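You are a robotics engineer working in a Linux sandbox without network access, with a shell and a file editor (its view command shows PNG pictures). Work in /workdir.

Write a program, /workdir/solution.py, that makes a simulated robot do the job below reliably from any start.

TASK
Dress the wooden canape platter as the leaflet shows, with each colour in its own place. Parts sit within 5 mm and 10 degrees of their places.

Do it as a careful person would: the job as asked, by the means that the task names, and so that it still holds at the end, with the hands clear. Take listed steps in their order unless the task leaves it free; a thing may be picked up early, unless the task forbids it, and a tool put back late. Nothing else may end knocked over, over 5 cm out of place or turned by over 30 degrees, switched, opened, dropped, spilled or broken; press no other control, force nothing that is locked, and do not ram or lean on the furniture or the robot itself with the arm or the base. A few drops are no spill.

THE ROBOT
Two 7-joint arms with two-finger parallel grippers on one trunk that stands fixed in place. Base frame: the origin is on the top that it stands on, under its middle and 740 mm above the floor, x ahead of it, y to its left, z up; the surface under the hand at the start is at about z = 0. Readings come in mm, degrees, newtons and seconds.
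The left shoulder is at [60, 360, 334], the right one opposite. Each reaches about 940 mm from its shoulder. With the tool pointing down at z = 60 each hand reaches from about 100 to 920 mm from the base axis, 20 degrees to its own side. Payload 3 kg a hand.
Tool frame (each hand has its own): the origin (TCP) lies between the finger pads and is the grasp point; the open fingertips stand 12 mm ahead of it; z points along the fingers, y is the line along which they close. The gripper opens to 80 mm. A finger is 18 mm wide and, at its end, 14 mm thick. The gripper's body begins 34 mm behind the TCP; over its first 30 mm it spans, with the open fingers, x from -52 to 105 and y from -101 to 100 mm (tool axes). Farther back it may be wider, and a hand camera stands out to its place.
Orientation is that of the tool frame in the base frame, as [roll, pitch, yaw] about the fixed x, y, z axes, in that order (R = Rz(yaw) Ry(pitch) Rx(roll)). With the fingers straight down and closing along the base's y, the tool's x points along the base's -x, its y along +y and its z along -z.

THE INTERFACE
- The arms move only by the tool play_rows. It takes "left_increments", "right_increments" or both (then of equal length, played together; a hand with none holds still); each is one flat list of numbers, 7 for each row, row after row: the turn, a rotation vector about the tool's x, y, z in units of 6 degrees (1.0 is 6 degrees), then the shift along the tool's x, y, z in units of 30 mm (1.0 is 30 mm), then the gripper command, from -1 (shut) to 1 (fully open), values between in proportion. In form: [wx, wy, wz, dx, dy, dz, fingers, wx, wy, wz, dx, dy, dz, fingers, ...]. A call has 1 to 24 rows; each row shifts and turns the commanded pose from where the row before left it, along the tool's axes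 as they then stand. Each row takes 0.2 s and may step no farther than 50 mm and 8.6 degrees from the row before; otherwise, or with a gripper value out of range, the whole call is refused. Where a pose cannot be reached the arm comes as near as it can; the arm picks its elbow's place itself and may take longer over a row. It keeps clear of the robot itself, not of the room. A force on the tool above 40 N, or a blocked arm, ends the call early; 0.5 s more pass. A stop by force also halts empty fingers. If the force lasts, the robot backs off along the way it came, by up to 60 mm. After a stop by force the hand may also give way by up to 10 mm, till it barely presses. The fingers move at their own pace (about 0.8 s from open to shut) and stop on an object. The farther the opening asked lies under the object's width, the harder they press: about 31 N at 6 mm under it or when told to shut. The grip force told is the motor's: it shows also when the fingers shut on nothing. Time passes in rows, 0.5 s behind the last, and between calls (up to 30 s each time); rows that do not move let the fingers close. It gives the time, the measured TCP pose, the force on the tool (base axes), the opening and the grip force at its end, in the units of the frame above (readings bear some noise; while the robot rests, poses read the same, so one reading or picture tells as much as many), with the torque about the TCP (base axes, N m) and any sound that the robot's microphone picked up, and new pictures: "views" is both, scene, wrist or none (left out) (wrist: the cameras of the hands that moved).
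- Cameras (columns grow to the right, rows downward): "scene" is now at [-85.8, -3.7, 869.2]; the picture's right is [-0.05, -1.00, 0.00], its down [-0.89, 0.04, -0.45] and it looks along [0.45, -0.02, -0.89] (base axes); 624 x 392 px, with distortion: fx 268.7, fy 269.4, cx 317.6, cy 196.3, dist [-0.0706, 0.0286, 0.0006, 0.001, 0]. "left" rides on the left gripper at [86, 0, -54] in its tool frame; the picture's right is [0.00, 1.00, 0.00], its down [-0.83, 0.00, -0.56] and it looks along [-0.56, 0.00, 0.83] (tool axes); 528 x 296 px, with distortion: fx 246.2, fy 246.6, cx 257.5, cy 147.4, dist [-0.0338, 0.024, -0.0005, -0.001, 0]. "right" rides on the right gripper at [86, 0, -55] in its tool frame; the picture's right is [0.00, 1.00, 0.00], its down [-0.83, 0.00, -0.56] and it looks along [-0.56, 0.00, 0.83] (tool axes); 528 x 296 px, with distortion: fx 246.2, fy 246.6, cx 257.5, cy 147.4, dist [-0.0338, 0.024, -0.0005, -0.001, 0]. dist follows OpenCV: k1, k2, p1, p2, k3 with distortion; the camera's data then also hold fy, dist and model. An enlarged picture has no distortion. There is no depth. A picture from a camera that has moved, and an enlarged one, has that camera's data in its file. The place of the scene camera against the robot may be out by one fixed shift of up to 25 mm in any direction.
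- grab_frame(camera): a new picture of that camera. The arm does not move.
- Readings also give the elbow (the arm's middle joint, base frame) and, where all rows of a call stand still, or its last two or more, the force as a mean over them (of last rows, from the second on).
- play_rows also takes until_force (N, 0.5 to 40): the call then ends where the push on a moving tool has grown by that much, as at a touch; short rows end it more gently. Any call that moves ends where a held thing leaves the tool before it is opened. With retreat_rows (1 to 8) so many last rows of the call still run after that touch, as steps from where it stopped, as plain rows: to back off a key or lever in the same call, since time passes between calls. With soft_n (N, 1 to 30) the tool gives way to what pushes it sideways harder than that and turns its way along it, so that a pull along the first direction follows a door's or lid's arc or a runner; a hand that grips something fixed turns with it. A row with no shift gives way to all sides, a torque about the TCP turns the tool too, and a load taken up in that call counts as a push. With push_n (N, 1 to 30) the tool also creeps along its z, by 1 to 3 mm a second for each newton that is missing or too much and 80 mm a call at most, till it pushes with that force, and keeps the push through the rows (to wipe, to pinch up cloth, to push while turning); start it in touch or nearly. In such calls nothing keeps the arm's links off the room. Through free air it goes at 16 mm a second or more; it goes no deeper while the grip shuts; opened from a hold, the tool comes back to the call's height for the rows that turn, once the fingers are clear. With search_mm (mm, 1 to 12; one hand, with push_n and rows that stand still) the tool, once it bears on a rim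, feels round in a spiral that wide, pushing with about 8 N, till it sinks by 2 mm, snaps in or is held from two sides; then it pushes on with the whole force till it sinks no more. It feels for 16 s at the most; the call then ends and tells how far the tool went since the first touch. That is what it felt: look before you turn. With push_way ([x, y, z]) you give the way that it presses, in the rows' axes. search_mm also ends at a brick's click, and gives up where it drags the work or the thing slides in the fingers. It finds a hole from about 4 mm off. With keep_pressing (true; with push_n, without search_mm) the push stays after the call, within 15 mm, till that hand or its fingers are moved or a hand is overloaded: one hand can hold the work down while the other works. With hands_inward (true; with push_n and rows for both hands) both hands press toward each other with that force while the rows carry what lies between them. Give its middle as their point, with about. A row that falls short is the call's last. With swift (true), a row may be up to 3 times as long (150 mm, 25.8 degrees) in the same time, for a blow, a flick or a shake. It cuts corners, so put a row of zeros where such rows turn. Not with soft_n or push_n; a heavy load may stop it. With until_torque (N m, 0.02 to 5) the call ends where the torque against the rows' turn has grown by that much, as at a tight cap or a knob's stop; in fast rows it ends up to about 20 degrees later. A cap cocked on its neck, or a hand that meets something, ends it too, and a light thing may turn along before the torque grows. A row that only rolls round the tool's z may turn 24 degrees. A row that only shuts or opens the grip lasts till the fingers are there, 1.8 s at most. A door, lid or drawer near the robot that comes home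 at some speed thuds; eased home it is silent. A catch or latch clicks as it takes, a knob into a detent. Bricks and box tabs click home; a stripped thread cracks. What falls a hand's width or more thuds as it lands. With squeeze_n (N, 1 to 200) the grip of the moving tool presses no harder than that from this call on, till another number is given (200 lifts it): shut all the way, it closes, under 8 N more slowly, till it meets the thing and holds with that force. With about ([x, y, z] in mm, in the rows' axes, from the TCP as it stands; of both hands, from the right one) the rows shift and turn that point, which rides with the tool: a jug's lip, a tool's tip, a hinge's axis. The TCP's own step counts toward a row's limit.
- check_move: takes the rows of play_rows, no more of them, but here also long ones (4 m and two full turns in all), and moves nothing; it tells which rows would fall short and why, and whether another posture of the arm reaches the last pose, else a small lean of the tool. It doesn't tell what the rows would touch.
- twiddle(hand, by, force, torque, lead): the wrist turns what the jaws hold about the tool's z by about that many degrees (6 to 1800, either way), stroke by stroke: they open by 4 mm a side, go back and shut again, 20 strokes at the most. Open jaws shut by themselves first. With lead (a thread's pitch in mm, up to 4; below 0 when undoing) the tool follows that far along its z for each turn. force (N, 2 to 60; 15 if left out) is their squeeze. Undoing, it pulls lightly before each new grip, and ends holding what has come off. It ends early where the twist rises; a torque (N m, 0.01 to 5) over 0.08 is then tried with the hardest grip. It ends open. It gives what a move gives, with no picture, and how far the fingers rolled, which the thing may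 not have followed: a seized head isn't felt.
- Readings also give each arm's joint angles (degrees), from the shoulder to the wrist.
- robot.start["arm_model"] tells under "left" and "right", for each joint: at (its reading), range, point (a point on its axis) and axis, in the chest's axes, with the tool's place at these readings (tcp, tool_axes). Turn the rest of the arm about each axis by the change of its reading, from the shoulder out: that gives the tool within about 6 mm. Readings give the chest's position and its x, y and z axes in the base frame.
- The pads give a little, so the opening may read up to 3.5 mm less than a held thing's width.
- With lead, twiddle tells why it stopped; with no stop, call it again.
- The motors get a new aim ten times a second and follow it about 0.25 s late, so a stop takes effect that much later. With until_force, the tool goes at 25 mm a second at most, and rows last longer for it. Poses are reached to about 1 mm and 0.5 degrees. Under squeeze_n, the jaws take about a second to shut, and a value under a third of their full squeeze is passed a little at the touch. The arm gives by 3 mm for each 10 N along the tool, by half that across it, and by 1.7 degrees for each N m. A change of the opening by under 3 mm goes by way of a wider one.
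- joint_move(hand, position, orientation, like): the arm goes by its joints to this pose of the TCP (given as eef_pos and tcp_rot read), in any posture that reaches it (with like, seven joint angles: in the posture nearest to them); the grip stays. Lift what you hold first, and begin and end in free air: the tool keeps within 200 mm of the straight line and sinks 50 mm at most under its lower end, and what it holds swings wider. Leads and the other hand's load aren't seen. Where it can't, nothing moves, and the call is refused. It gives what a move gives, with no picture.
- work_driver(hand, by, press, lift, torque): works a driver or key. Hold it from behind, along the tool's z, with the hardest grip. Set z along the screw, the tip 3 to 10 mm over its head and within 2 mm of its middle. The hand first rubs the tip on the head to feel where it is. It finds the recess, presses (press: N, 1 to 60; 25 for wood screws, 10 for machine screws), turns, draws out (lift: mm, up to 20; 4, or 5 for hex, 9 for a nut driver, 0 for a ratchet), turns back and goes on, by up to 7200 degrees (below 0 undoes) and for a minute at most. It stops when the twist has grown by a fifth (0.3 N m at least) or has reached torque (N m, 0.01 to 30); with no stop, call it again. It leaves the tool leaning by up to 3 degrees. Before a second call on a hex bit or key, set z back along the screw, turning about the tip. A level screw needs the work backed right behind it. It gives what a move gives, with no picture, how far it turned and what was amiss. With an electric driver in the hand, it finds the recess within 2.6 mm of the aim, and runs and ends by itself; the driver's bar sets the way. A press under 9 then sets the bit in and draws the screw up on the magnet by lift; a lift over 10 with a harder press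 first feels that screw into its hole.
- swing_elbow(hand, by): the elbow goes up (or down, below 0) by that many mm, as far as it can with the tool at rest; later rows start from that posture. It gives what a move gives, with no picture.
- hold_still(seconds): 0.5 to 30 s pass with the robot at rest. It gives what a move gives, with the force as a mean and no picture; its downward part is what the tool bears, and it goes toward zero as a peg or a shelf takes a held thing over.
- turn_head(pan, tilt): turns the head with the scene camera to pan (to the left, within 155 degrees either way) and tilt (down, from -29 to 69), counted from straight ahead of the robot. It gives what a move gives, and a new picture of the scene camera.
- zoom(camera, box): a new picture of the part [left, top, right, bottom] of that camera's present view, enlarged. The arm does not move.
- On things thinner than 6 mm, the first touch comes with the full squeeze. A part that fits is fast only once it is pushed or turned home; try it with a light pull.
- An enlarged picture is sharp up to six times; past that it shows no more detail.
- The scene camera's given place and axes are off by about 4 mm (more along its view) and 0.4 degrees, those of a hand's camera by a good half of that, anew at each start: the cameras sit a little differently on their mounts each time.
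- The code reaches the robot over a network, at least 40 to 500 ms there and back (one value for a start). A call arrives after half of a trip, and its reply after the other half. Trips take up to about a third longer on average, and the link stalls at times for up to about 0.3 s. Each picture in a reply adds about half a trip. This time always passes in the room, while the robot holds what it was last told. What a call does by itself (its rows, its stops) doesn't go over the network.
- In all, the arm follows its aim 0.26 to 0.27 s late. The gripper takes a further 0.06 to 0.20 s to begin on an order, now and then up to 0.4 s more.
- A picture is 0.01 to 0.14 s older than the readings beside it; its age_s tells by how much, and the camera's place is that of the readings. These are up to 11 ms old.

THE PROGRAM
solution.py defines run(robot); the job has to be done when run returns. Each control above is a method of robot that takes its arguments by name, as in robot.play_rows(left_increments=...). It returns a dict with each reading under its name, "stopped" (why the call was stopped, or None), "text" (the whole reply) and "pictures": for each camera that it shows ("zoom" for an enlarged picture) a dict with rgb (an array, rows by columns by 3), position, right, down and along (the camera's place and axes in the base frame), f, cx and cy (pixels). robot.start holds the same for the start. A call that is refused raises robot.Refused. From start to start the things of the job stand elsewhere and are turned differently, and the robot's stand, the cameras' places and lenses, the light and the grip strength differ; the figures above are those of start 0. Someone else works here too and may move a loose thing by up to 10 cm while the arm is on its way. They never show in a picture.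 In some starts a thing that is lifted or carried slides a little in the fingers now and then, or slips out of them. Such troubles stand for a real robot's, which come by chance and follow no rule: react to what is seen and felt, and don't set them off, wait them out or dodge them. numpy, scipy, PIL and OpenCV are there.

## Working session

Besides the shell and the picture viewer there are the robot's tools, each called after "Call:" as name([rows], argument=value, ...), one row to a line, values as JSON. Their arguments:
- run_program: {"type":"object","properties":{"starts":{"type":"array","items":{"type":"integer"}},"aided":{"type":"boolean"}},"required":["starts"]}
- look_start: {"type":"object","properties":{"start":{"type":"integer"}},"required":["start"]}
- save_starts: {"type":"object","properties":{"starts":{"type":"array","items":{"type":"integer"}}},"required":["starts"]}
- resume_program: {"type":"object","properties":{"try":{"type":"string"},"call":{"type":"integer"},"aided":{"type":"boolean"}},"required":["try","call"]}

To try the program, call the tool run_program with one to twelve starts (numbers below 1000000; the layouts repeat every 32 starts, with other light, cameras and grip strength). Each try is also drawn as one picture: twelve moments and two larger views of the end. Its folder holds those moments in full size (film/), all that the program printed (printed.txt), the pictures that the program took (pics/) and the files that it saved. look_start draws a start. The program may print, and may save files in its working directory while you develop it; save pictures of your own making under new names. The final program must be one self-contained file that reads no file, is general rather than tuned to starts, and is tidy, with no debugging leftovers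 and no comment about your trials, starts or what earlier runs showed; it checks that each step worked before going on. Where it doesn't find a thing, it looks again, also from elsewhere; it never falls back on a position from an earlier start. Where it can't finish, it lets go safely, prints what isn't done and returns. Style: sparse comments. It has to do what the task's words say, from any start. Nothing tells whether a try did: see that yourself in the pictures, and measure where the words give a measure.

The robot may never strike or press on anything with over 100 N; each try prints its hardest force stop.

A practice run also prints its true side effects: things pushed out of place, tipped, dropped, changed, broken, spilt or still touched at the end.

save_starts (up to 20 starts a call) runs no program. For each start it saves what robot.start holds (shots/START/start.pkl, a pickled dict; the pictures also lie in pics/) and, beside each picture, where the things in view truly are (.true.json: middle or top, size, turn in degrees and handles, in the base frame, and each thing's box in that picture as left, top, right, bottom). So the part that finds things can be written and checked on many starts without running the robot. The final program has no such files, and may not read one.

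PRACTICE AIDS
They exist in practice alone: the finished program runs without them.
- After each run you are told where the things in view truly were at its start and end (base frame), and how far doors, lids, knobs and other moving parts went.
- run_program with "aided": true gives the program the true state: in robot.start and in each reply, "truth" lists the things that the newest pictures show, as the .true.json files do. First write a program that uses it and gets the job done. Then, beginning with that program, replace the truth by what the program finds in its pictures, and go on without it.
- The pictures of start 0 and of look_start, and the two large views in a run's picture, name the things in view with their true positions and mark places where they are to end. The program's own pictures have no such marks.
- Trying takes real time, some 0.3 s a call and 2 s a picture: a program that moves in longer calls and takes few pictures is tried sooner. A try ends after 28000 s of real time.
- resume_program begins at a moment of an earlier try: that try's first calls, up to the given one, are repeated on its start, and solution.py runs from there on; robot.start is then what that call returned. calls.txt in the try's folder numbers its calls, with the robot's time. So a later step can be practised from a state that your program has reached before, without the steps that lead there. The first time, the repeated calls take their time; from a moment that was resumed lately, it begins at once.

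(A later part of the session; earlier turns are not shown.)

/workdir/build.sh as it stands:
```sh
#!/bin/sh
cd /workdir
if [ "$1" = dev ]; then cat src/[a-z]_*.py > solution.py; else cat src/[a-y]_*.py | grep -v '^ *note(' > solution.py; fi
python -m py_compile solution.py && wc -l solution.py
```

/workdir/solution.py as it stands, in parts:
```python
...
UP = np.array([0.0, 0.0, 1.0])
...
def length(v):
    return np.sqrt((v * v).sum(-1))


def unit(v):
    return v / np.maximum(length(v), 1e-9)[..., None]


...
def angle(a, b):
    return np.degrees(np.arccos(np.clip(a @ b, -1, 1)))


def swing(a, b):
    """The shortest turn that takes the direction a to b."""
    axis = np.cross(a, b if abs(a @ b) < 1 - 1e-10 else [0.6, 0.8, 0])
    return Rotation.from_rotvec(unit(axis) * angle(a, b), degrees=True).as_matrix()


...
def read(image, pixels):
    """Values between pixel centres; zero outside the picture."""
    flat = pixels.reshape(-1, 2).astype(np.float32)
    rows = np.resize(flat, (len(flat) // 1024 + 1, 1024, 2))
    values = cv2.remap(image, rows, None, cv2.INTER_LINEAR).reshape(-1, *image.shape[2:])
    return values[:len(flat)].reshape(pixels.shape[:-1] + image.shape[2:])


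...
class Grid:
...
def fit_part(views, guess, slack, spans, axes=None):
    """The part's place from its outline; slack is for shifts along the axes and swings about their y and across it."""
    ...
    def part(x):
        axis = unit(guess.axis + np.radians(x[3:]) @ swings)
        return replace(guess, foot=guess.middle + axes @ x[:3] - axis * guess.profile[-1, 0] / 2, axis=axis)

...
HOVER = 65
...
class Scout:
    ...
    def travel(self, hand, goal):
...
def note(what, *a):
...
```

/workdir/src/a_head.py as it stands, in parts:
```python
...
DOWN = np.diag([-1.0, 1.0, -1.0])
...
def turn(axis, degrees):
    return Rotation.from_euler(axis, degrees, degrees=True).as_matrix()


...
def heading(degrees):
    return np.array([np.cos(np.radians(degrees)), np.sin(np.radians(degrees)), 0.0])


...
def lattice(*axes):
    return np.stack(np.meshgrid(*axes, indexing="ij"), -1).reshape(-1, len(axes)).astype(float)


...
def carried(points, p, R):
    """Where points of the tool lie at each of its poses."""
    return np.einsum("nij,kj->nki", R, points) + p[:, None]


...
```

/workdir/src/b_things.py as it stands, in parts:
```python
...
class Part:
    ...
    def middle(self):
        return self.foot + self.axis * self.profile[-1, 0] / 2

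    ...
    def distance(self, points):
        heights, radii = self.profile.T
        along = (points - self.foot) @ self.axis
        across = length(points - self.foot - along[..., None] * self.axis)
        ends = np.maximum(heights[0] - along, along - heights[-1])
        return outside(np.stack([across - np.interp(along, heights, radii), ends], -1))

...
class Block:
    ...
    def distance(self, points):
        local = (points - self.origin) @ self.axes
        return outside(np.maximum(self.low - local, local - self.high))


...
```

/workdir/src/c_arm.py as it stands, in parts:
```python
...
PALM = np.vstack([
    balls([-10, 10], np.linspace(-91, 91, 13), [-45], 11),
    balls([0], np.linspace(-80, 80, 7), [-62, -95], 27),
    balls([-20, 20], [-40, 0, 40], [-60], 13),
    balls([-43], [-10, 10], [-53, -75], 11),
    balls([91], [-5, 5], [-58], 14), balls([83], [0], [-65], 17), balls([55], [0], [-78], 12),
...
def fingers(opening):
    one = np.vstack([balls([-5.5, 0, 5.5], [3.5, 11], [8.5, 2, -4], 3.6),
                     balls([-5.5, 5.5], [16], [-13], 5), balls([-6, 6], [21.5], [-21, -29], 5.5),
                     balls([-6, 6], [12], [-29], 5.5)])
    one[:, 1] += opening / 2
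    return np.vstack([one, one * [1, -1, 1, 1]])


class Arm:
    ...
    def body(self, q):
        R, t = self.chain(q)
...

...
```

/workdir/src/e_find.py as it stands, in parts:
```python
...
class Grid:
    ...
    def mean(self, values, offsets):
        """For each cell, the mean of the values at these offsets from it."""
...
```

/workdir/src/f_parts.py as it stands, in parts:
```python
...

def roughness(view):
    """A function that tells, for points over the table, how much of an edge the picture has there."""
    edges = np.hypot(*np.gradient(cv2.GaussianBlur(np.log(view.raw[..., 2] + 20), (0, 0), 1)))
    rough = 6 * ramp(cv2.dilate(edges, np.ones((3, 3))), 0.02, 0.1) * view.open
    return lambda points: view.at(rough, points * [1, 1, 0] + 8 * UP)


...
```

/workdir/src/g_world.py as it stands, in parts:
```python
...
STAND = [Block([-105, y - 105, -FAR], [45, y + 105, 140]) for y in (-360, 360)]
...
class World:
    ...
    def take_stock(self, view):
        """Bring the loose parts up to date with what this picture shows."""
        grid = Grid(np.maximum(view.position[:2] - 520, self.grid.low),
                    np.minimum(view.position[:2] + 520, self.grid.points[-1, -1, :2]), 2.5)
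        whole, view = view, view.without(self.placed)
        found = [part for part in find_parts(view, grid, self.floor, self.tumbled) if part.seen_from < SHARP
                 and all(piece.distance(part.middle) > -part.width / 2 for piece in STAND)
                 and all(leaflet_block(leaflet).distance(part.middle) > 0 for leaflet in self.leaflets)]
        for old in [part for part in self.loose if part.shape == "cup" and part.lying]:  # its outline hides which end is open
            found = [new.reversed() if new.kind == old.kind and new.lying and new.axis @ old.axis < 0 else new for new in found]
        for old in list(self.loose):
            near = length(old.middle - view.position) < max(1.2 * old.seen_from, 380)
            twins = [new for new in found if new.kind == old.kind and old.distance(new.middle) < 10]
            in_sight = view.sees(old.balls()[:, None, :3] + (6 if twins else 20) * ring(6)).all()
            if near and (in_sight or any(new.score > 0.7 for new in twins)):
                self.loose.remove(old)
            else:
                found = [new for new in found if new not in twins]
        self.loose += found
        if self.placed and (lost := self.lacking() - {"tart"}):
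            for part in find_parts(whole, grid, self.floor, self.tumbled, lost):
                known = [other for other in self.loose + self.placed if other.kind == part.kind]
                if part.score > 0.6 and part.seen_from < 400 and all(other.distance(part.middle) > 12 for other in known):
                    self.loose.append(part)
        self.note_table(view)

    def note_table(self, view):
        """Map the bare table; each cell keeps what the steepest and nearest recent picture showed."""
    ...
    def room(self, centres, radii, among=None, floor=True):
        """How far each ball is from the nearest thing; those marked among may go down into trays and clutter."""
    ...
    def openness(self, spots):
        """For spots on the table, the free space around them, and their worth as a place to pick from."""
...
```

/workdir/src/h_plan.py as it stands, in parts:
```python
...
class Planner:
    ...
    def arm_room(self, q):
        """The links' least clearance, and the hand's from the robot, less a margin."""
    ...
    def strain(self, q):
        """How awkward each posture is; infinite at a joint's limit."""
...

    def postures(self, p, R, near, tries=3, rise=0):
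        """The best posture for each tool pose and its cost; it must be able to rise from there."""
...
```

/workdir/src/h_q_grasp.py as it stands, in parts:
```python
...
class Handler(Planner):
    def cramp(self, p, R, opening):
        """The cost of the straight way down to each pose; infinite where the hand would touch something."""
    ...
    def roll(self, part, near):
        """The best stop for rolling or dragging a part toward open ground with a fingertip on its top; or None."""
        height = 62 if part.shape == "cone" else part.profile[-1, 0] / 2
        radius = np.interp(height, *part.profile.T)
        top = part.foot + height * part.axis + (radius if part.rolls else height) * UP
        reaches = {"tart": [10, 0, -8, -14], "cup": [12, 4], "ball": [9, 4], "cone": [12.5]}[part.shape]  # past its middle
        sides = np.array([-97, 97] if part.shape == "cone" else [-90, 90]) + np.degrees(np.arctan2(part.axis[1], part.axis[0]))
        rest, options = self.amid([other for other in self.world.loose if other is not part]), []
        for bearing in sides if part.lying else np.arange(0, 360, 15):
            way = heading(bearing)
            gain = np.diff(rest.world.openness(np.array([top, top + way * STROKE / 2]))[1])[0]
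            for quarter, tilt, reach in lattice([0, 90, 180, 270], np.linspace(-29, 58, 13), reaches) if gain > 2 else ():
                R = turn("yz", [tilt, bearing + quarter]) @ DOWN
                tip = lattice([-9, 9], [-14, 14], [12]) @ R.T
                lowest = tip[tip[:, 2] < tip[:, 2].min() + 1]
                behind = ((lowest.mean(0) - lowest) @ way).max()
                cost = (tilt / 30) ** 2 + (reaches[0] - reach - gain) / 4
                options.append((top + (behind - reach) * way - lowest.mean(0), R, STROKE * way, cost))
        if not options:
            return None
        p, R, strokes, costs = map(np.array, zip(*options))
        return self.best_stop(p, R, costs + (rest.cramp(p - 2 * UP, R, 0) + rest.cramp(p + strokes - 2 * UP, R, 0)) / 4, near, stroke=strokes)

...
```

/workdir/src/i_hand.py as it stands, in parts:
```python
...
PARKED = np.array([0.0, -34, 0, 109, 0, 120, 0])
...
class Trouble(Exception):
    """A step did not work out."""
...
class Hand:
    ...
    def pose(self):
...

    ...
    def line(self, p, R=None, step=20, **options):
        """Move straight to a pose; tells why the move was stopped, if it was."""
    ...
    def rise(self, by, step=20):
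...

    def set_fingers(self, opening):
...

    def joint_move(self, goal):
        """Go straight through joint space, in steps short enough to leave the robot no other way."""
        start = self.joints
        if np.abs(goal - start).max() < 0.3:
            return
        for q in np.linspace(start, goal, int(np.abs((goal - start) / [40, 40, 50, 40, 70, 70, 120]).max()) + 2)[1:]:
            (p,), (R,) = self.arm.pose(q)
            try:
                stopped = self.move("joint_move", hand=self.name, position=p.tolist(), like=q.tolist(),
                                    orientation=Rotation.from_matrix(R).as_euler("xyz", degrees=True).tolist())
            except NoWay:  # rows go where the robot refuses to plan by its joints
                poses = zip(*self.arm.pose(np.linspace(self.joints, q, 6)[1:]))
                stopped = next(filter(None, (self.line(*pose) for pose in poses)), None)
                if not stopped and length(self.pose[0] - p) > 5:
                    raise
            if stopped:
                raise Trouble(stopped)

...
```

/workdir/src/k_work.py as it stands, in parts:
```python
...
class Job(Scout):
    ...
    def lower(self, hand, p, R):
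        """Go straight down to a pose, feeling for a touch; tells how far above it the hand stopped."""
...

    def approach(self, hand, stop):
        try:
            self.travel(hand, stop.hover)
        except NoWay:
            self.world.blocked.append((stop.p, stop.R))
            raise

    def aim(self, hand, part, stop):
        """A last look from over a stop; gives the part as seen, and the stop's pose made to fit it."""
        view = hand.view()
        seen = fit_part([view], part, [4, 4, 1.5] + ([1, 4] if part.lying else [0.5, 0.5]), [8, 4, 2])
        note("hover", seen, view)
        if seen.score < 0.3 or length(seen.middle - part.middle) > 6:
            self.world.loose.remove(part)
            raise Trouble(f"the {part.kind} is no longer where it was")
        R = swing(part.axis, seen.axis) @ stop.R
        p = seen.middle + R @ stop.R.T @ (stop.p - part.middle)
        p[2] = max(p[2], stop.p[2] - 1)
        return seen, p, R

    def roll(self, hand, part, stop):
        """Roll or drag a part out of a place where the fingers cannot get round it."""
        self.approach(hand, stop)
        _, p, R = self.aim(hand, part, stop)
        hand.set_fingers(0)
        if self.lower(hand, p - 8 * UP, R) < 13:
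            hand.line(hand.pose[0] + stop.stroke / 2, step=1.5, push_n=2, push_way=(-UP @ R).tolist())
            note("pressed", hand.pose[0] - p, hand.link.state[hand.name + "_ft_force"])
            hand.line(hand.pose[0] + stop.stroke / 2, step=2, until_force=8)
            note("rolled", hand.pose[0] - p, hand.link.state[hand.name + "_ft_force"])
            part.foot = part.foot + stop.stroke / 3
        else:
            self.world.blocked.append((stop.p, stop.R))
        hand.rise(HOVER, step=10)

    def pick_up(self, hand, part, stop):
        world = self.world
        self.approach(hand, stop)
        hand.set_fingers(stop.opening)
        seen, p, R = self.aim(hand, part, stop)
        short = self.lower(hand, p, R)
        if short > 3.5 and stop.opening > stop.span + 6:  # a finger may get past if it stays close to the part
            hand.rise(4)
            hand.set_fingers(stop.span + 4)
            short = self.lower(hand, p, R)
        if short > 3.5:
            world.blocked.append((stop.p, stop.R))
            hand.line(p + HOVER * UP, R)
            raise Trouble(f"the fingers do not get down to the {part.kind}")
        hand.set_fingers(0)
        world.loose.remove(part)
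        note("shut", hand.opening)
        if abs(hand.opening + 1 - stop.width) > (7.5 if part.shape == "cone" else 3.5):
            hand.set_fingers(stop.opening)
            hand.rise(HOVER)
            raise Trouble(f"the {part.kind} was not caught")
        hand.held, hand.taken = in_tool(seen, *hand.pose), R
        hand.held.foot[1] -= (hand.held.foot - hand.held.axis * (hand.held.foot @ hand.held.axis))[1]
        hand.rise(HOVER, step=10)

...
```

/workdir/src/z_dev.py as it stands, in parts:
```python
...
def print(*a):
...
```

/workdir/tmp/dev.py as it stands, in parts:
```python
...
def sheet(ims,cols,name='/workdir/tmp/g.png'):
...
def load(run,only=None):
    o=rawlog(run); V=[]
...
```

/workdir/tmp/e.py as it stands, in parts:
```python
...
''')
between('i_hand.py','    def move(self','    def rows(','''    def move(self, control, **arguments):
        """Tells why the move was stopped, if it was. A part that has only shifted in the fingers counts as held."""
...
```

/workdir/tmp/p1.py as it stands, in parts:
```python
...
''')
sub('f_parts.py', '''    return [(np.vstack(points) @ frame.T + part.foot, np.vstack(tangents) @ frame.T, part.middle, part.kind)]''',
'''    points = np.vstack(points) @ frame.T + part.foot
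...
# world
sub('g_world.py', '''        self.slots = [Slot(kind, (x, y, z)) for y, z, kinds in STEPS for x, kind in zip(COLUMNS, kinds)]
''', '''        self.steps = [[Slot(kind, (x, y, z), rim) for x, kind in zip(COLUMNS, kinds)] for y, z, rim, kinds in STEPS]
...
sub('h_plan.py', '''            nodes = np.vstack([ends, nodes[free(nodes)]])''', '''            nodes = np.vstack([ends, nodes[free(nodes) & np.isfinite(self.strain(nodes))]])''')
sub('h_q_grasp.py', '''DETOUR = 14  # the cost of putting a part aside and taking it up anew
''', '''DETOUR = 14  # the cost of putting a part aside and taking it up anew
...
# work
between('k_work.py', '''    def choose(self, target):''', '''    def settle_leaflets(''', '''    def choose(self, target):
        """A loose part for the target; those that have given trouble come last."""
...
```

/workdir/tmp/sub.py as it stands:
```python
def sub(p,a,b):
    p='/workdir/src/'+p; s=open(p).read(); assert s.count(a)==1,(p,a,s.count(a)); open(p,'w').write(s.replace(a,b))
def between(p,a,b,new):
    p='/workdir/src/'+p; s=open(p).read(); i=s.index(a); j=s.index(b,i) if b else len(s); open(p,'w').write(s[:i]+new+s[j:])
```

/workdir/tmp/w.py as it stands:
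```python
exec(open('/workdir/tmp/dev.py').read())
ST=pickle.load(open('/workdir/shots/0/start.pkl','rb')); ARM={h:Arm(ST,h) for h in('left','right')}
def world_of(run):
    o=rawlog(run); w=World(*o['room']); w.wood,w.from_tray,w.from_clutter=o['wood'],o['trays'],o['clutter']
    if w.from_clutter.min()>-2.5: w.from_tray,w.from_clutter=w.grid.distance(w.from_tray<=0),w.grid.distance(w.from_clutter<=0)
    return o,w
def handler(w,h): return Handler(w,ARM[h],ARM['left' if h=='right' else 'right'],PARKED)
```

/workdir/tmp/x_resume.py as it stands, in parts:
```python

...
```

```bash
cd /workdir; python - <<'E'
import sys; sys.path.insert(0,'tmp')
from sub import *
between('k_work.py','    def approach(self, hand, stop):','        short = self.lower(hand, p, R)\n','''    def approach(self, hand, stop):
        if not hand.held:
            hand.set_fingers(stop.opening)
        try:
            self.travel(hand, stop.hover)
        except NoWay:
            self.world.blocked.append((stop.p, stop.R))
            raise

    def roll(self, hand, part, stop):
        """Roll or drag a part out of a place where the fingers cannot get round it."""
        self.approach(hand, stop)
        if self.lower(hand, stop.p - 8 * UP, stop.R) < 13:
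            hand.line(hand.pose[0] + stop.stroke / 2, step=1.5, push_n=2, push_way=(-UP @ stop.R).tolist())
            note("pressed", hand.pose[0] - stop.p, hand.link.state[hand.name + "_ft_force"])
            hand.line(hand.pose[0] + stop.stroke / 2, step=2, until_force=8)
            note("rolled", hand.pose[0] - stop.p, hand.link.state[hand.name + "_ft_force"])
            part.foot = part.foot + stop.stroke / 3
        else:
            self.world.blocked.append((stop.p, stop.R))
        hand.rise(HOVER, step=10)

    def aim(self, hand, part, stop):
        """A last look from over a stop; gives the part as seen, and the stop's pose made to fit it."""
        view = hand.view()
        seen = fit_part([view], part, [4, 4, 1.5] + ([1, 4] if part.lying else [0.5, 0.5]), [8, 4, 2])
        note("hover", seen, view)
        if seen.score < 0.3 or length(seen.middle - part.middle) > 6:
            self.world.loose.remove(part)
            raise Trouble(f"the {part.kind} is no longer where it was")
        R = swing(part.axis, seen.axis) @ stop.R
        p = seen.middle + R @ stop.R.T @ (stop.p - part.middle)
        p[2] = max(p[2], stop.p[2] - 1)
        return seen, p, R

    def pick_up(self, hand, part, stop):
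        world = self.world
        self.approach(hand, stop)
        seen, p, R = self.aim(hand, part, stop)
''')
sub('i_hand.py','length(self.pose[0] - p) > 5:','length(self.pose[0] - p) > 8:')
E
./build.sh dev; cat tmp/x_model.py tmp/x_resume.py >> solution.py; python -c "exec(open('solution.py').read())"
```

```text
1946 solution.py
```

Call:
resume_program(try="033_start329", call=97, aided=true)

```text
start 329: the program ran to its end; ended at 350 s after 50 calls; force stops 0; side effects: none; picture: runs/039_start329/film.png
truly, at the start (base frame, mm): canape platter middle [399.0, -100.0, 24.0], turned -88.0 degrees; tart shell middle [361.0, 222.0, 12.0], turned -20.0 degrees; beetroot cup middle [270.0, -508.0, 11.0], turned -91.0 degrees; mozzarella pearl middle [203.0, -53.0, 11.0], turned -171.0 degrees; salmon cone middle [278.0, -38.0, 11.0], turned 170.0 degrees; tart shell middle [277.0, 133.0, 12.0], turned 107.0 degrees; cucumber cup middle [527.0, -206.0, 11.0], turned -10.0 degrees; cherry tomato middle [193.0, -158.0, 11.0], turned -178.0 degrees; avocado cone middle [538.0, 54.0, 11.0], turned 177.0 degrees; tart shell middle [133.0, 213.0, 8.0], turned -69.0 degrees; beetroot cup middle [543.0, -477.0, 11.0], turned 73.0 degrees; mozzarella pearl middle [632.0, -421.0, 11.0], turned -45.0 degrees; avocado cone middle [601.0, 269.0, 11.0], turned 165.0 degrees; tart shell middle [357.0, 133.0, 12.0], turned 141.0 degrees; cucumber cup middle [375.0, -339.0, 15.0], turned 175.0 degrees; cherry tomato middle [643.0, -356.0, 11.0], turned 147.0 degrees
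truly, at the end (base frame, mm): canape platter middle [399.0, -100.0, 24.0], turned -88.0 degrees; tart shell middle [370.0, -139.0, 23.0], turned -40.0 degrees; beetroot cup middle [270.0, -508.0, 11.0], turned -91.0 degrees; mozzarella pearl middle [203.0, -53.0, 11.0], turned -171.0 degrees; salmon cone middle [278.0, -38.0, 11.0], turned 170.0 degrees; tart shell middle [366.0, -66.0, 23.0], turned 117.0 degrees; cucumber cup middle [527.0, -206.0, 11.0], turned -10.0 degrees; cherry tomato middle [193.0, -158.0, 11.0], turned -178.0 degrees; avocado cone middle [538.0, 54.0, 11.0], turned 177.0 degrees; tart shell middle [135.0, 299.0, 8.0], turned -69.0 degrees; beetroot cup middle [543.0, -477.0, 11.0], turned 73.0 degrees; mozzarella pearl middle [632.0, -421.0, 11.0], turned -45.0 degrees; avocado cone middle [601.0, 269.0, 11.0], turned 165.0 degrees; tart shell middle [363.0, 5.0, 23.0], turned 137.0 degrees; cucumber cup middle [375.0, -339.0, 15.0], turned 175.0 degrees; cherry tomato middle [643.0, -356.0, 11.0], turned 147.0 degrees
no hand can take up the tart
no hand can take up the tart
no hand can take up the tart
no hand can take up the tart
no hand can take up the tart
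no hand can take up the tart
Not done: the platter lacks tart, beetroot, cucumber, beetroot, cucumber, mozzarella, tomato, mozzarella, tomato, salmon, avocado, avocado, salmon.
```

```bash
cd /workdir; cut -c1-230 runs/039_start329/log.txt
```

```text
[251s v3] platter [ 398.1 -100.4  -87.8] 0.87 2.0347056275113466
[267s v6] calibrated right [ 398.8 -100.7  -87.5] [  9.1 -14.4   2.3] [90.5 84.  92.9]
[282s v9] calibrated left [ 399.  -100.4  -87.7] [-16.1 -16.4  -4.4] [89.3 90.7 90.5]
[291s v11] rather roll None None
[291s v11] plan tart left [134.5 300.2   7.6] None
[291s v11] PRINT no hand can take up the tart
[301s v12] rather roll None None
[301s v12] plan tart left [134.6 300.1   7.3] None
[301s v12] PRINT no hand can take up the tart
[312s v13] rather roll None None
[312s v13] plan tart left [134.5 299.9   7.6] None
[312s v13] PRINT no hand can take up the tart
[323s v14] rather roll None None
[323s v14] plan tart left [134.6 300.2   7.4] None
[323s v14] PRINT no hand can take up the tart
[332s v15] rather roll None None
[332s v15] plan tart left [134.6 300.1   7.4] None
[332s v15] PRINT no hand can take up the tart
[342s v16] rather roll None None
[342s v16] plan tart left [134.2 300.    7.4] None
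[342s v16] PRINT no hand can take up the tart
[350s v16] PRINT Not done: the platter lacks tart, beetroot, cucumber, beetroot, cucumber, mozzarella, tomato, mozzarella, tomato, salmon, avocado, avocado, salmon.
[350s v16] real 146 cpu 60 MB 144
```

```bash
cd /workdir; python - <<'E'
import sys; sys.path.insert(0,'tmp')
from sub import *
sub('h_q_grasp.py','{"tart": [10, 0, -8, -14], "cup": [12, 4], "ball": [9, 4], "cone": [12.5]}','{"tart": [0, -10, -16, -19], "cup": [12, 4, -3], "ball": [9, 4], "cone": [12.5]}')
E
./build.sh dev; cat tmp/x_model.py tmp/x_resume.py >> solution.py; python -c "exec(open('solution.py').read())"
```

```text
1946 solution.py
```

Call:
resume_program(try="033_start329", call=97, aided=true)

```text
start 329: the program ran to its end; ended at 357 s after 51 calls; force stops 0; side effects: none; picture: runs/040_start329/film.png
truly, at the start (base frame, mm): canape platter middle [399.0, -100.0, 24.0], turned -88.0 degrees; tart shell middle [361.0, 222.0, 12.0], turned -20.0 degrees; beetroot cup middle [270.0, -508.0, 11.0], turned -91.0 degrees; mozzarella pearl middle [203.0, -53.0, 11.0], turned -171.0 degrees; salmon cone middle [278.0, -38.0, 11.0], turned 170.0 degrees; tart shell middle [277.0, 133.0, 12.0], turned 107.0 degrees; cucumber cup middle [527.0, -206.0, 11.0], turned -10.0 degrees; cherry tomato middle [193.0, -158.0, 11.0], turned -178.0 degrees; avocado cone middle [538.0, 54.0, 11.0], turned 177.0 degrees; tart shell middle [133.0, 213.0, 8.0], turned -69.0 degrees; beetroot cup middle [543.0, -477.0, 11.0], turned 73.0 degrees; mozzarella pearl middle [632.0, -421.0, 11.0], turned -45.0 degrees; avocado cone middle [601.0, 269.0, 11.0], turned 165.0 degrees; tart shell middle [357.0, 133.0, 12.0],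 turned 141.0 degrees; cucumber cup middle [375.0, -339.0, 15.0], turned 175.0 degrees; cherry tomato middle [643.0, -356.0, 11.0], turned 147.0 degrees
truly, at the end (base frame, mm): canape platter middle [399.0, -100.0, 24.0], turned -88.0 degrees; tart shell middle [370.0, -139.0, 23.0], turned -40.0 degrees; beetroot cup middle [270.0, -508.0, 11.0], turned -91.0 degrees; mozzarella pearl middle [203.0, -53.0, 11.0], turned -171.0 degrees; salmon cone middle [278.0, -38.0, 11.0], turned 170.0 degrees; tart shell middle [366.0, -66.0, 23.0], turned 117.0 degrees; cucumber cup middle [527.0, -206.0, 11.0], turned -10.0 degrees; cherry tomato middle [193.0, -158.0, 11.0], turned -178.0 degrees; avocado cone middle [538.0, 54.0, 11.0], turned 177.0 degrees; tart shell middle [135.0, 299.0, 8.0], turned -69.0 degrees; beetroot cup middle [543.0, -477.0, 11.0], turned 73.0 degrees; mozzarella pearl middle [632.0, -421.0, 11.0], turned -45.0 degrees; avocado cone middle [601.0, 269.0, 11.0], turned 165.0 degrees; tart shell middle [363.0, 5.0, 23.0], turned 137.0 degrees; cucumber cup middle [375.0, -339.0, 15.0], turned 175.0 degrees; cherry tomato middle [643.0, -356.0, 11.0], turned 147.0 degrees
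no hand can take up the tart
no hand can take up the tart
no hand can take up the tart
no hand can take up the tart
no hand can take up the tart
no hand can take up the tart
Not done: the platter lacks tart, beetroot, cucumber, beetroot, cucumber, mozzarella, tomato, mozzarella, tomato, salmon, avocado, avocado, salmon.
```

```bash
cd /workdir; cut -c1-230 runs/040_start329/log.txt
```

```text
[252s v3] platter [ 398.1 -100.4  -87.7] 0.89 1.7185204858266012
[268s v6] calibrated right [ 398.8 -100.6  -87.4] [  3.6 -19.3   0.9] [91.7 85.5 92.9]
[282s v9] calibrated left [ 399.1 -100.4  -87.8] [ -9.4 -22.6  -1.9] [89.3 90.7 88.1]
[291s v11] rather roll None None
[291s v11] plan tart left [134.6 299.8   7.6] None
[291s v11] PRINT no hand can take up the tart
[300s v12] rather roll None None
[300s v12] plan tart left [134.6 300.2   7.4] None
[300s v12] PRINT no hand can take up the tart
[309s v13] rather roll None None
[309s v13] plan tart left [134.5 299.7   7.5] None
[309s v13] PRINT no hand can take up the tart
[322s v14] rather roll None None
[322s v14] plan tart left [134.6 299.6   7.5] None
[322s v14] PRINT no hand can take up the tart
[334s v15] rather roll None None
[334s v15] plan tart left [134.6 299.8   7.5] None
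[334s v15] PRINT no hand can take up the tart
[345s v16] rather roll None None
[345s v16] plan tart left [134.5 300.    7.5] None
[345s v16] PRINT no hand can take up the tart
[357s v16] PRINT Not done: the platter lacks tart, beetroot, cucumber, beetroot, cucumber, mozzarella, tomato, mozzarella, tomato, salmon, avocado, avocado, salmon.
[357s v16] real 155 cpu 63 MB 145
```

```bash
cd /workdir; cat > tmp/t42.py <<'E'
exec(open('/workdir/tmp/w.py').read())
o,w=world_of('040_start329')
part=Part('tart',np.array([134.6,299.8,0.3])); w.loose=[]
for b in (-15,-30,-45,-60,-75):
  for reach in (-10,-16,-19):
    R=turn('yz',[58,b])@DOWN; way=heading(b); tip=lattice([-9,9],[-14,14],[12])@R.T; low=tip[tip[:,2]<tip[:,2].min()+1]
    p=part.foot+14.5*UP-reach*way-low.mean(0)-2*UP
    H=handler(w,'right'); local=np.vstack([PALM+[0,0,0,1.5],fingers(0)]); among=np.arange(len(local))>=len(PALM)
    P=carried(local[:,:3],p[None],R[None]); r=w.room(P,local[:,3],among)[0]; k=r.argmin()
    print(b,reach,'gain',np.diff(w.openness(np.array([part.foot,part.foot+way*16]))[1]),H.cramp(p[None],R[None],0),H.cramp(p[None]+33*way,R[None],0),r[k].round(1),local[k],P[0,k],[round(float(s.distance(P[0,k])-local[k,3])) for s in STAND[:6]])
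E
python tmp/t42.py; cat tmp/t10.py; python tmp/t10.py 040_start329 134,300
```

```text
-15 -10 gain [20.74] [inf] [inf] -5.6 [ 5.5 11.   8.5  3.6] [142.55 309.06  26.95] [569, 94, 572, 596, -6, 18]
-15 -16 gain [20.74] [inf] [inf] -1.0 [-43.  -10.  -53.   12.5] [218.11 267.07  18.41] [538, 161, 535, 559, 72, 96]
-15 -19 gain [20.74] [inf] [inf] -3.1 [-43.  -10.  -53.   12.5] [221.01 266.29  18.41] [538, 164, 535, 559, 75, 99]
-30 -10 gain [22.17] [inf] [inf] -3.0 [ 91.    5.  -58.   15.5] [151.28 295.94 134.7 ] [546, 91, 548, 572, -3, 21]
-30 -16 gain [22.17] [inf] [inf] -1.5 [-43.   10.  -53.   12.5] [216.8  263.89  18.41] [534, 159, 532, 556, 72, 96]
-30 -19 gain [22.17] [inf] [inf] -3.6 [-43.   10.  -53.   12.5] [219.4  262.39  18.41] [533, 162, 531, 555, 75, 99]
-45 -10 gain [22.29] [inf] [inf] -2.7 [ 91.   -5.  -58.   15.5] [142.64 284.69 134.7 ] [533, 82, 535, 559, -3, 21]
-45 -16 gain [22.29] [2.19] [inf] 3.3 [ 91.   -5.  -58.   15.5] [146.88 280.45 134.7 ] [530, 86, 532, 556, 3, 27]
-45 -19 gain [22.29] [1.03] [inf] 5.8 [-43.   10.  -53.   12.5] [206.82 241.72  18.41] [510, 150, 508, 532, 77, 101]
-60 -10 gain [21.11] [inf] [0.2] -5.0 [  5.5 -11.    8.5   3.6] [127.72 289.72  26.95] [547, 79, 551, 575, -5, 19]
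-60 -16 gain [21.11] [4.07] [0.24] 0.8 [  5.5 -11.    8.5   3.6] [130.72 284.53  26.95] [543, 82, 546, 570, 1, 25]
-60 -19 gain [21.11] [1.96] [0.33] 3.7 [  5.5 -11.    8.5   3.6] [132.22 281.93  26.95] [540, 84, 543, 567, 4, 28]
-75 -10 gain [18.67] [inf] [0.2] -8.2 [  5.5 -11.    8.5   3.6] [125.34 291.85  26.95] [549, 77, 553, 577, -8, 16]
-75 -16 gain [18.67] [inf] [0.2] -2.9 [  5.5 -11.    8.5   3.6] [126.9  286.05  26.95] [544, 78, 547, 571, -3, 21]
-75 -19 gain [18.67] [inf] [0.2] -0.2 [  5.5 -11.    8.5   3.6] [127.67 283.16  26.95] [541, 79, 544, 568, 0, 24]
exec(open('/workdir/tmp/w.py').read())
run=sys.argv[1]
o,w=world_of(run)
im=np.stack([(w.from_clutter<0)*255,(w.from_tray<0)*255,w.wood*120],-1).astype(np.uint8)[::-1,::-1]
im=cv2.resize(im,None,fx=3,fy=3,interpolation=cv2.INTER_NEAREST)
for a in sys.argv[2:]:
    x,y=map(float,a.split(',')); c=((np.array([x,y])-w.grid.low)/4); cv2.circle(im,(int((w.wood.shape[1]-c[1])*3),int((w.wood.shape[0]-c[0])*3)),5,(255,255,255),2)
cv2.imwrite('/workdir/tmp/g.png',im[...,::-1])
```

View /workdir/tmp/g.png

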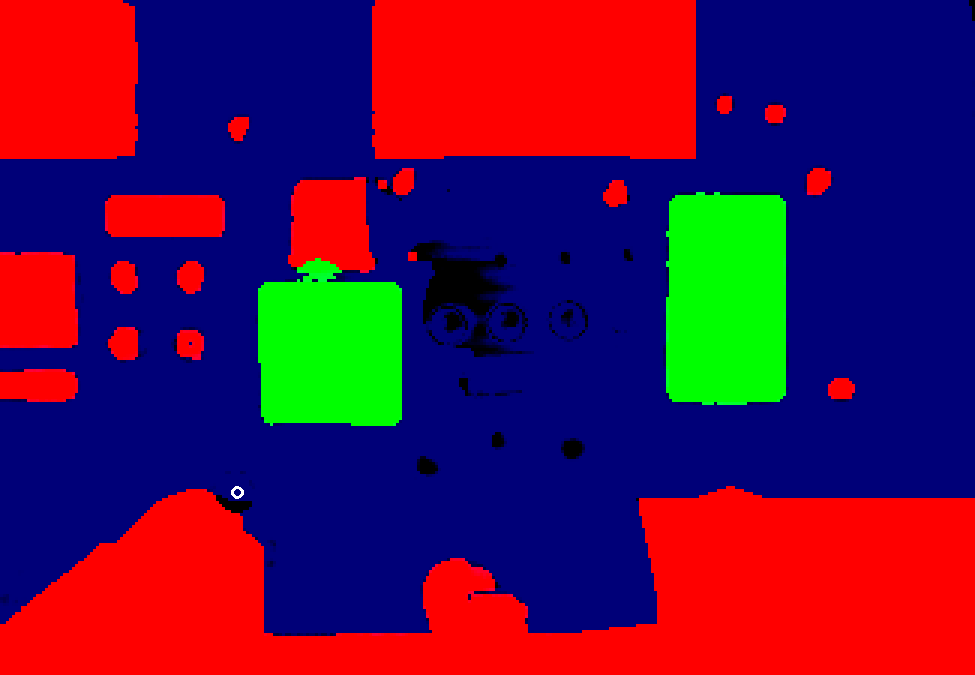

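```bash
cd /workdir; cat > tmp/t43.py <<'E'
exec(open('/workdir/tmp/w.py').read())
o,w=world_of('040_start329')
part=Part('tart',np.array([134.6,299.8,0.3])); w.loose=[]
for h in ('left','right'):
 for b in (-30,-45,-52,-60):
  for tilt in (58,52):
    reach=-19
    R=turn('yz',[tilt,b])@DOWN; way=heading(b); tip=lattice([-9,9],[-14,14],[12])@R.T; low=tip[tip[:,2]<tip[:,2].min()+1]
    p=part.foot+14.5*UP-reach*way-low.mean(0)
    H=handler(w,h); q,c=H.postures(p[None],R[None],PARKED,24,HOVER); body=H.arm.body(q); r=w.room(body[:,4:],H.arm.radii[4:])[0]
    print(h,b,tilt,H.cramp(p[None]-2*UP,R[None],0),H.cramp(p[None]-2*UP+16*way,R[None],0),c,q[0].round(),H.arm_room(q),H.strain(q),r.argmin()+4,r.min().round(),body[0,r.argmin()+4].round())
E
python tmp/t43.py
```

```text
left -30 58 [inf] [inf] [1.4] [ 23.  21.   8. 163.  -1.  55.   3.] [62.78] [0.69] 17 73.0 [303. 203. 135.]
left -30 52 [inf] [0.59] [inf] [ 35.  16.  -1. 167.   5.  49.  -1.] [80.41] [1.09] 17 90.0 [291. 210. 152.]
left -45 58 [1.03] [inf] [1.42] [ 21.  22.  17. 162. -12.  56.   8.] [62.78] [0.7] 17 73.0 [272. 163. 135.]
left -45 52 [inf] [0.46] [inf] [ 41.  16.   1. 167.  -3.  49.   0.] [80.41] [1.11] 17 90.0 [262. 172. 152.]
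left -52 58 [1.29] [0.62] [1.46] [ 18.  23.  22. 162. -19.  57.  11.] [62.78] [0.73] 17 73.0 [254. 147. 135.]
left -52 52 [inf] [0.58] [inf] [ 44.  16.   2. 167.  -7.  49.   1.] [80.41] [1.15] 17 90.0 [246. 158. 152.]
left -60 58 [1.96] [0.2] [1.54] [ 17.  24.  27. 162. -25.  58.  13.] [62.78] [0.78] 17 73.0 [232. 132. 135.]
left -60 52 [inf] [0.83] [inf] [ 47.  16.   3. 168. -11.  49.   2.] [80.41] [1.21] 17 90.0 [225. 143. 152.]
right -30 58 [inf] [inf] [1.68] [ 30.  64.  47. 104.  34.  31.  56.] [37.51] [0.5] 4 48.0 [ 195. -283.  411.]
right -30 52 [inf] [0.59] [1.65] [ 35.  58.  42. 104.  36.  30.  58.] [42.69] [0.47] 4 53.0 [ 180. -274.  425.]
right -45 58 [1.03] [inf] [2.06] [ 41.  53.  37. 108.  77.  27.  35.] [48.55] [0.91] 4 59.0 [ 164. -269.  439.]
right -45 52 [inf] [0.46] [2.18] [ 44.  51.  36. 108.  72.  22.  42.] [48.29] [0.87] 4 60.0 [ 158. -266.  443.]
right -52 58 [1.29] [0.62] [2.4] [ 39.  54.  40. 108.  89.  21.  26.] [47.83] [1.18] 4 58.0 [ 168. -271.  437.]
right -52 52 [inf] [0.58] [2.52] [ 52.  47.  29. 108.  91.  23.  34.] [51.53] [1.17] 4 65.0 [ 139. -260.  452.]
right -60 58 [1.96] [0.2] [2.82] [ 49.  48.  30. 109. 112.  26.  18.] [54.48] [1.57] 4 64.0 [ 143. -262.  451.]
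right -60 52 [inf] [0.83] [2.97] [ 61.  44.  19. 109. 110.  25.  28.] [54.33] [1.56] 8 65.0 [116. -92. 520.]
```

```bash
cd /workdir; cat > tmp/t44.py <<'E'
exec(open('/workdir/tmp/w.py').read())
o,V,w=load('040_start329')
for s in w.steps[0][:3]: s.filled=True
for v in V[:4]: w.note_table(v)
for v in V[10:13]:
    w.take_stock(v); print([(p.kind,p.middle.round(),round(p.score,2)) for p in w.loose if length(p.middle-[134,300,0])<300])
part=[p for p in w.loose if p.kind=='tart'][0]
for h in ('left','right'): print(handler(w,h).roll(part,PARKED))
w.loose=[part]
for h in ('left','right'): print(handler(w,h).roll(part,PARKED))
sheet([v.rgb*(0.6+0.4*v.open[...,None]) for v in V[10:12]],2)
E
python tmp/t44.py
```

```text
[('tart', array([135., 300.,   8.]), np.float64(1.0)), ('salmon', array([193.,  33.,  11.]), np.float64(0.98))]
[('salmon', array([193.,  33.,  11.]), np.float64(0.98)), ('tart', array([135., 300.,   8.]), np.float64(1.0)), ('salmon', array([190., 117.,  49.]), np.float64(0.51))]
[('salmon', array([193.,  33.,  11.]), np.float64(0.98)), ('salmon', array([190., 117.,  49.]), np.float64(0.51)), ('tart', array([135., 300.,   7.]), np.float64(1.0))]
None
None
Stop(cost=np.float64(5.101740715934383), p=array([145.31, 281.71,  28.63]), R=array([[-0.26,  0.87, -0.42],
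       [ 0.46,  0.5 ,  0.73],
       [ 0.85,  0.  , -0.53]]), hover=array([ 47.45,   3.37,   4.58, 167.73,  -7.5 ,  66.87,  -1.06]), opening=0, width=0, span=0, direct=True, stroke=array([ 16.5 , -28.58,   0.  ]))
Stop(cost=np.float64(6.404174926426548), p=array([140.02, 270.25,  28.63]), R=array([[-0.53,  0.  , -0.85],
       [ 0.  ,  1.  ,  0.  ],
       [ 0.85, -0.  , -0.53]]), hover=array([47.46, 51.9 , 27.38, 90.38, 34.12, 69.6 , 49.33]), opening=0, width=0, span=0, direct=True, stroke=array([ -0., -33.,   0.]))
```

View /workdir/tmp/g.png

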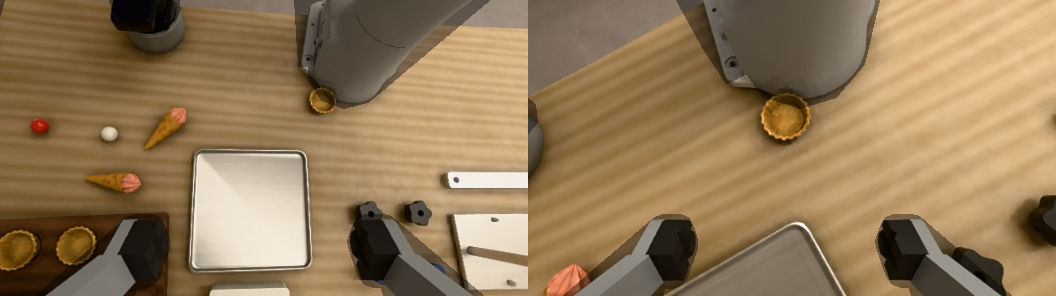

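```bash
cd /workdir; grep -H "stock \(salmon\|avocado\)" runs/02[5-9]*/log.txt runs/033*/log.txt | grep "tilt 0\.\|tilt 1\." | sed 's/runs.//; s/.log.txt:[^]]*]//' | cut -c1-120; echo; grep -h "  stock" runs/028*/log.txt runs/033*/log.txt | awk '$(NF-1)<0.62' | cut -c1-110; grep -B3 -A1 "gone from" runs/033_start338/log.txt | cut -c1-150
```

```text
026_start103   stock salmon [461.1 171.1  48.5] tilt 0.2 yaw -58.0 0.76 382
033_start327   stock salmon [462.3 167.6  48.4] tilt 0.1 yaw 21.3 0.86 409

[49s v6]   stock tart [409.7  99.6   8. ] tilt 0.0 yaw -90.7 0.58 484
[825s v66] aside [198.1 -50.5  17.9]
[839s v66] lowered [ 0.1 -0.2  0.1] False
[866s v67] leaflet 0 [584.2  -0.5   0.2] [-0.6 -0.   0. ] 0.8
[866s v67] PRINT the salmon has gone from its place
[901s v68] leaflet 0 [583.6  -0.5   0.2] [-0.1 -0.   0. ] 0.0
--
[949s v69] shut 17.6
[951s v69] aside [260.6  84.   20.5]
[967s v69] lowered [ 1.1 -0.2  1.3] False
[990s v70] PRINT the avocado has gone from its place
[1020s v71] plan avocado left [466.6 348.8  11.4] (np.float64(4.9), True, array([-37., -29., -88.]), 51)
```

```bash
cd /workdir; python - <<'E'
import sys; sys.path.insert(0,'tmp')
from sub import *
sub('g_world.py','''            twins = [new for new in found if new.kind == old.kind and old.distance(new.middle) < 10]
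''','''            twins = [new for new in found if same_part(view, old, new)]
''')
sub('f_parts.py','''def roughness(view):''','''def same_part(view, old, new):
    """Whether two sightings are of one part; a cone of which only the filling shows may be fitted anywhere on that ray."""
    rays = [unit(part.foot + 80 * part.axis - view.position) for part in (old, new)]
    return new.kind == old.kind and (old.distance(new.middle) < 10 or (old.shape == "cone" and angle(*rays) < 3))


def roughness(view):''')
E
python tmp/t44.py | cut -c1-200
./build.sh dev; cat tmp/x_model.py tmp/x_resume.py >> solution.py; python -c "exec(open('solution.py').read())"
```

```text
[('tart', array([135., 300.,   8.]), np.float64(1.0)), ('salmon', array([193.,  33.,  11.]), np.float64(0.98))]
[('salmon', array([193.,  33.,  11.]), np.float64(0.98)), ('tart', array([135., 300.,   8.]), np.float64(1.0))]
[('salmon', array([193.,  33.,  11.]), np.float64(0.98)), ('tart', array([135., 300.,   7.]), np.float64(1.0))]
Stop(cost=np.float64(5.101740715934383), p=array([145.31, 281.71,  28.63]), R=array([[-0.26,  0.87, -0.42],
       [ 0.46,  0.5 ,  0.73],
       [ 0.85,  0.  , -0.53]]), hover=array([ 47.45,   3.37,   4.58, 167.73,  -7.5 ,  66.87,  -1.06]), opening=0, width=0, span=0, direct=True, stroke=array([ 16.5 , -28.58,   0.  ]))
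Stop(cost=np.float64(6.5084075016271115), p=array([140.02, 270.25,  28.63]), R=array([[-0.53,  0.  , -0.85],
       [ 0.  ,  1.  ,  0.  ],
       [ 0.85, -0.  , -0.53]]), hover=array([60.15, 48.7 , 11.27, 89.25, 46.15, 75.4 , 43.58]), opening=0, width=0, span=0, direct=True, stroke=array([ -0., -33.,   0.]))
Stop(cost=np.float64(5.101740715934383), p=array([145.31, 281.71,  28.63]), R=array([[-0.26,  0.87, -0.42],
       [ 0.46,  0.5 ,  0.73],
       [ 0.85,  0.  , -0.53]]), hover=array([ 47.45,   3.37,   4.58, 167.73,  -7.5 ,  66.87,  -1.06]), opening=0, width=0, span=0, direct=True, stroke=array([ 16.5 , -28.58,   0.  ]))
Stop(cost=np.float64(6.433823644849946), p=array([140.02, 270.25,  28.63]), R=array([[-0.53,  0.  , -0.85],
       [ 0.  ,  1.  ,  0.  ],
       [ 0.85, -0.  , -0.53]]), hover=array([53.37, 50.01, 19.87, 89.84, 40.03, 72.23, 46.4 ]), opening=0, width=0, span=0, direct=True, stroke=array([ -0., -33.,   0.]))
1952 solution.py
```

Call:
resume_program(try="033_start329", call=97, aided=true)

```text
start 329: the program ran to its end; ended at 480 s after 115 calls; force stops 0; side effects: none; picture: runs/041_start329/film.png
truly, at the start (base frame, mm): canape platter middle [399.0, -100.0, 24.0], turned -88.0 degrees; tart shell middle [361.0, 222.0, 12.0], turned -20.0 degrees; beetroot cup middle [270.0, -508.0, 11.0], turned -91.0 degrees; mozzarella pearl middle [203.0, -53.0, 11.0], turned -171.0 degrees; salmon cone middle [278.0, -38.0, 11.0], turned 170.0 degrees; tart shell middle [277.0, 133.0, 12.0], turned 107.0 degrees; cucumber cup middle [527.0, -206.0, 11.0], turned -10.0 degrees; cherry tomato middle [193.0, -158.0, 11.0], turned -178.0 degrees; avocado cone middle [538.0, 54.0, 11.0], turned 177.0 degrees; tart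 shell middle [133.0, 213.0, 8.0], turned -69.0 degrees; beetroot cup middle [543.0, -477.0, 11.0], turned 73.0 degrees; mozzarella pearl middle [632.0, -421.0, 11.0], turned -45.0 degrees; avocado cone middle [601.0, 269.0, 11.0], turned 165.0 degrees; tart shell middle [357.0, 133.0, 12.0], turned 141.0 degrees; cucumber cup middle [375.0, -339.0, 15.0], turned 175.0 degrees; cherry tomato middle [643.0, -356.0, 11.0], turned 147.0 degrees
truly, at the end (base frame, mm): canape platter middle [399.0, -100.0, 24.0], turned -88.0 degrees; tart shell middle [370.0, -139.0, 23.0], turned -40.0 degrees; beetroot cup middle [270.0, -508.0, 11.0], turned -91.0 degrees; mozzarella pearl middle [203.0, -53.0, 11.0], turned -171.0 degrees; salmon cone middle [278.0, -38.0, 11.0], turned 170.0 degrees; tart shell middle [366.0, -66.0, 23.0], turned 117.0 degrees; cucumber cup middle [527.0, -206.0, 11.0], turned -10.0 degrees; cherry tomato middle [193.0, -158.0, 11.0], turned -178.0 degrees; avocado cone middle [538.0, 54.0, 11.0], turned 177.0 degrees; tart shell middle [135.0, 299.0, 8.0], turned -69.0 degrees; beetroot cup middle [543.0, -477.0, 11.0], turned 73.0 degrees; mozzarella pearl middle [632.0, -421.0, 11.0], turned -45.0 degrees; avocado cone middle [601.0, 269.0, 11.0], turned 165.0 degrees; tart shell middle [363.0, 5.0, 23.0], turned 137.0 degrees; cucumber cup middle [375.0, -339.0, 15.0], turned 175.0 degrees; cherry tomato middle [643.0, -356.0, 11.0], turned 147.0 degrees
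joint_move was refused: it found no way there; nothing moved
joint_move was refused: it found no way there; nothing moved
joint_move was refused: it found no way there; nothing moved
joint_move was refused: it found no way there; nothing moved
Not done: the platter lacks tart, beetroot, cucumber, beetroot, cucumber, mozzarella, tomato, mozzarella, tomato, salmon, avocado, avocado, salmon.
```

```bash
cd /workdir; cut -c1-230 runs/041_start329/log.txt
```

```text
[252s v3] platter [ 398.2 -100.5  -87.8] 0.88 2.3653933145914117
[267s v6] calibrated right [ 398.7 -100.7  -87.5] [  2.8 -18.3   1.2] [94.  88.  90.5]
[282s v9] calibrated left [ 398.8 -100.6  -87.8] [ -9.6 -21.3  -0.8] [88.1 90.8 90.5]
[292s v11] rather roll None [ 16.5 -28.6   0. ]
[292s v11] plan tart left [134.6 300.    7.4] (np.float64(4.5), True, array([-42.,  73., -53.]), 0)
[305s v11] REFUSED joint_move w [ 37.  -4.   0. 158.   1.  74.   8.] [ 33.   4.  19. 168.  -8.  67.  -0.] [145. 281.  94.]
[310s v11] short play_rows left hand out of reach, approached as far as the arm can: row 2 (row 2: the arm would meet the robot's body; short by 8.0 mm and 3.0 degrees)
[310s v11] PRINT joint_move was refused: it found no way there; nothing moved
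[316s v12] rather roll None [ -0. -33.   0.]
[316s v12] plan tart right [134.9 299.9   7.2] (np.float64(6.4), True, array([-85.,   0., -53.]), 0)
[337s v12] REFUSED joint_move w [37. 22. 12. 96. 28. 89. 30.] [57. 49. 15. 90. 43. 74. 45.] [140. 270.  93.]
[344s v12] short play_rows right hand out of reach, approached as far as the arm can: row 4 (row 4: the arm would meet the robot's body; short by 7.0 mm and 0.0 degrees)
[345s v12] short play_rows right hand out of reach, approached as far as the arm can: row 1 (row 1: the arm would meet the robot's body; short by 4.0 mm and 1.0 degrees)
[349s v12] short play_rows right hand out of reach, approached as far as the arm can: row 9 (row 9: the arm would meet the robot's body; short by 4.0 mm and 0.0 degrees)
[350s v12] short play_rows right hand out of reach, approached as far as the arm can: row 1 (row 1: the arm would meet the robot's body; short by 16.0 mm and 0.0 degrees)
[356s v12] lowered [ 4.  -2.  37.2] False
[357s v12] short play_rows right hand out of reach, approached as far as the arm can: row 5 (row 5: the arm would meet the robot's body; short by 8.0 mm and 0.0 degrees)
[364s v13] rather roll None [ -8.5 -31.9   0. ]
[364s v13] plan tart right [134.8 299.4   7.5] (np.float64(8.0), True, array([-82.,  22., -53.]), 0)
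[380s v13] REFUSED joint_move w [32. 42. 29. 87. 47. 78. 42.] [ 55.  43.  17. 103.  56.  60.  44.] [131. 266.  94.]
[386s v13] short play_rows right hand out of reach, approached as far as the arm can: row 2 (row 2: the arm would meet the robot's body; short by 7.0 mm and 1.0 degrees)
[386s v13] PRINT joint_move was refused: it found no way there; nothing moved
[392s v14] rather roll None [ -0. -33.   0.]
[392s v14] plan tart right [134.8 299.5   7.2] (np.float64(15.7), True, array([-85.,   0., -53.]), 0)
[406s v14] REFUSED joint_move w [66. 40.  5. 86. 31. 70. 55.] [60. 49. 11. 89. 46. 75. 44.] [140. 269.  93.]
[411s v14] short play_rows right hand out of reach, approached as far as the arm can: row 1 (row 1: the arm would meet the robot's body; short by 14.0 mm and 4.0 degrees)
[411s v14] PRINT joint_move was refused: it found no way there; nothing moved
[416s v15] rather roll None [ 16.5 -28.6   0. ]
[416s v15] plan tart right [134.4 299.7   7.5] (np.float64(16.0), True, array([-42.,  73., -53.]), 0)
[432s v15] REFUSED joint_move w [ 46.  22.  12. 108.  60.  46.  44.] [ 43.  41.  38. 114. 107.  22.  24.] [147. 279.  94.]
[439s v15] short play_rows right hand out of reach, approached as far as the arm can: row 3 (row 3: the arm would meet the robot's body; short by 8.0 mm and 1.0 degrees)
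[440s v15] short play_rows right hand out of reach, approached as far as the arm can: row 1 (row 1: the arm would meet the robot's body; short by 7.0 mm and 1.0 degrees)
[442s v15] short play_rows right hand out of reach, approached as far as the arm can: row 5 (row 5: the arm would meet the robot's body; short by 3.0 mm and 0.0 degrees)
[443s v15] short play_rows right hand out of reach, approached as far as the arm can: row 1 (row 1: the arm would meet the robot's body; short by 20.0 mm and 0.0 degrees)
[448s v15] lowered [ 2.  -2.9 19.5] False
[449s v15] short play_rows right hand out of reach, approached as far as the arm can: row 1 (row 1: the arm would meet the robot's body; short by 8.0 mm and 0.0 degrees)
[458s v16] rather roll None [ -8.5 -31.9   0. ]
[458s v16] plan tart right [134.7 299.2   7.3] (np.float64(17.6), True, array([-82.,  22., -53.]), 0)
[471s v16] REFUSED joint_move w [58. 41. 15. 86. 24. 68. 58.] [ 39.  48.  37. 104.  41.  51.  52.] [131. 266.  94.]
[475s v16] short play_rows right hand out of reach, approached as far as the arm can: row 2 (row 2: the arm would meet the robot's body; short by 5.0 mm and 1.0 degrees)
[476s v16] short play_rows right hand out of reach, approached as far as the arm can: row 1 (row 1: the arm would meet the robot's body; short by 11.0 mm and 3.0 degrees)
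[476s v16] PRINT joint_move was refused: it found no way there; nothing moved
[480s v16] PRINT Not done: the platter lacks tart, beetroot, cucumber, beetroot, cucumber, mozzarella, tomato, mozzarella, tomato, salmon, avocado, avocado, salmon.
[480s v16] real 241 cpu 69 MB 146
```

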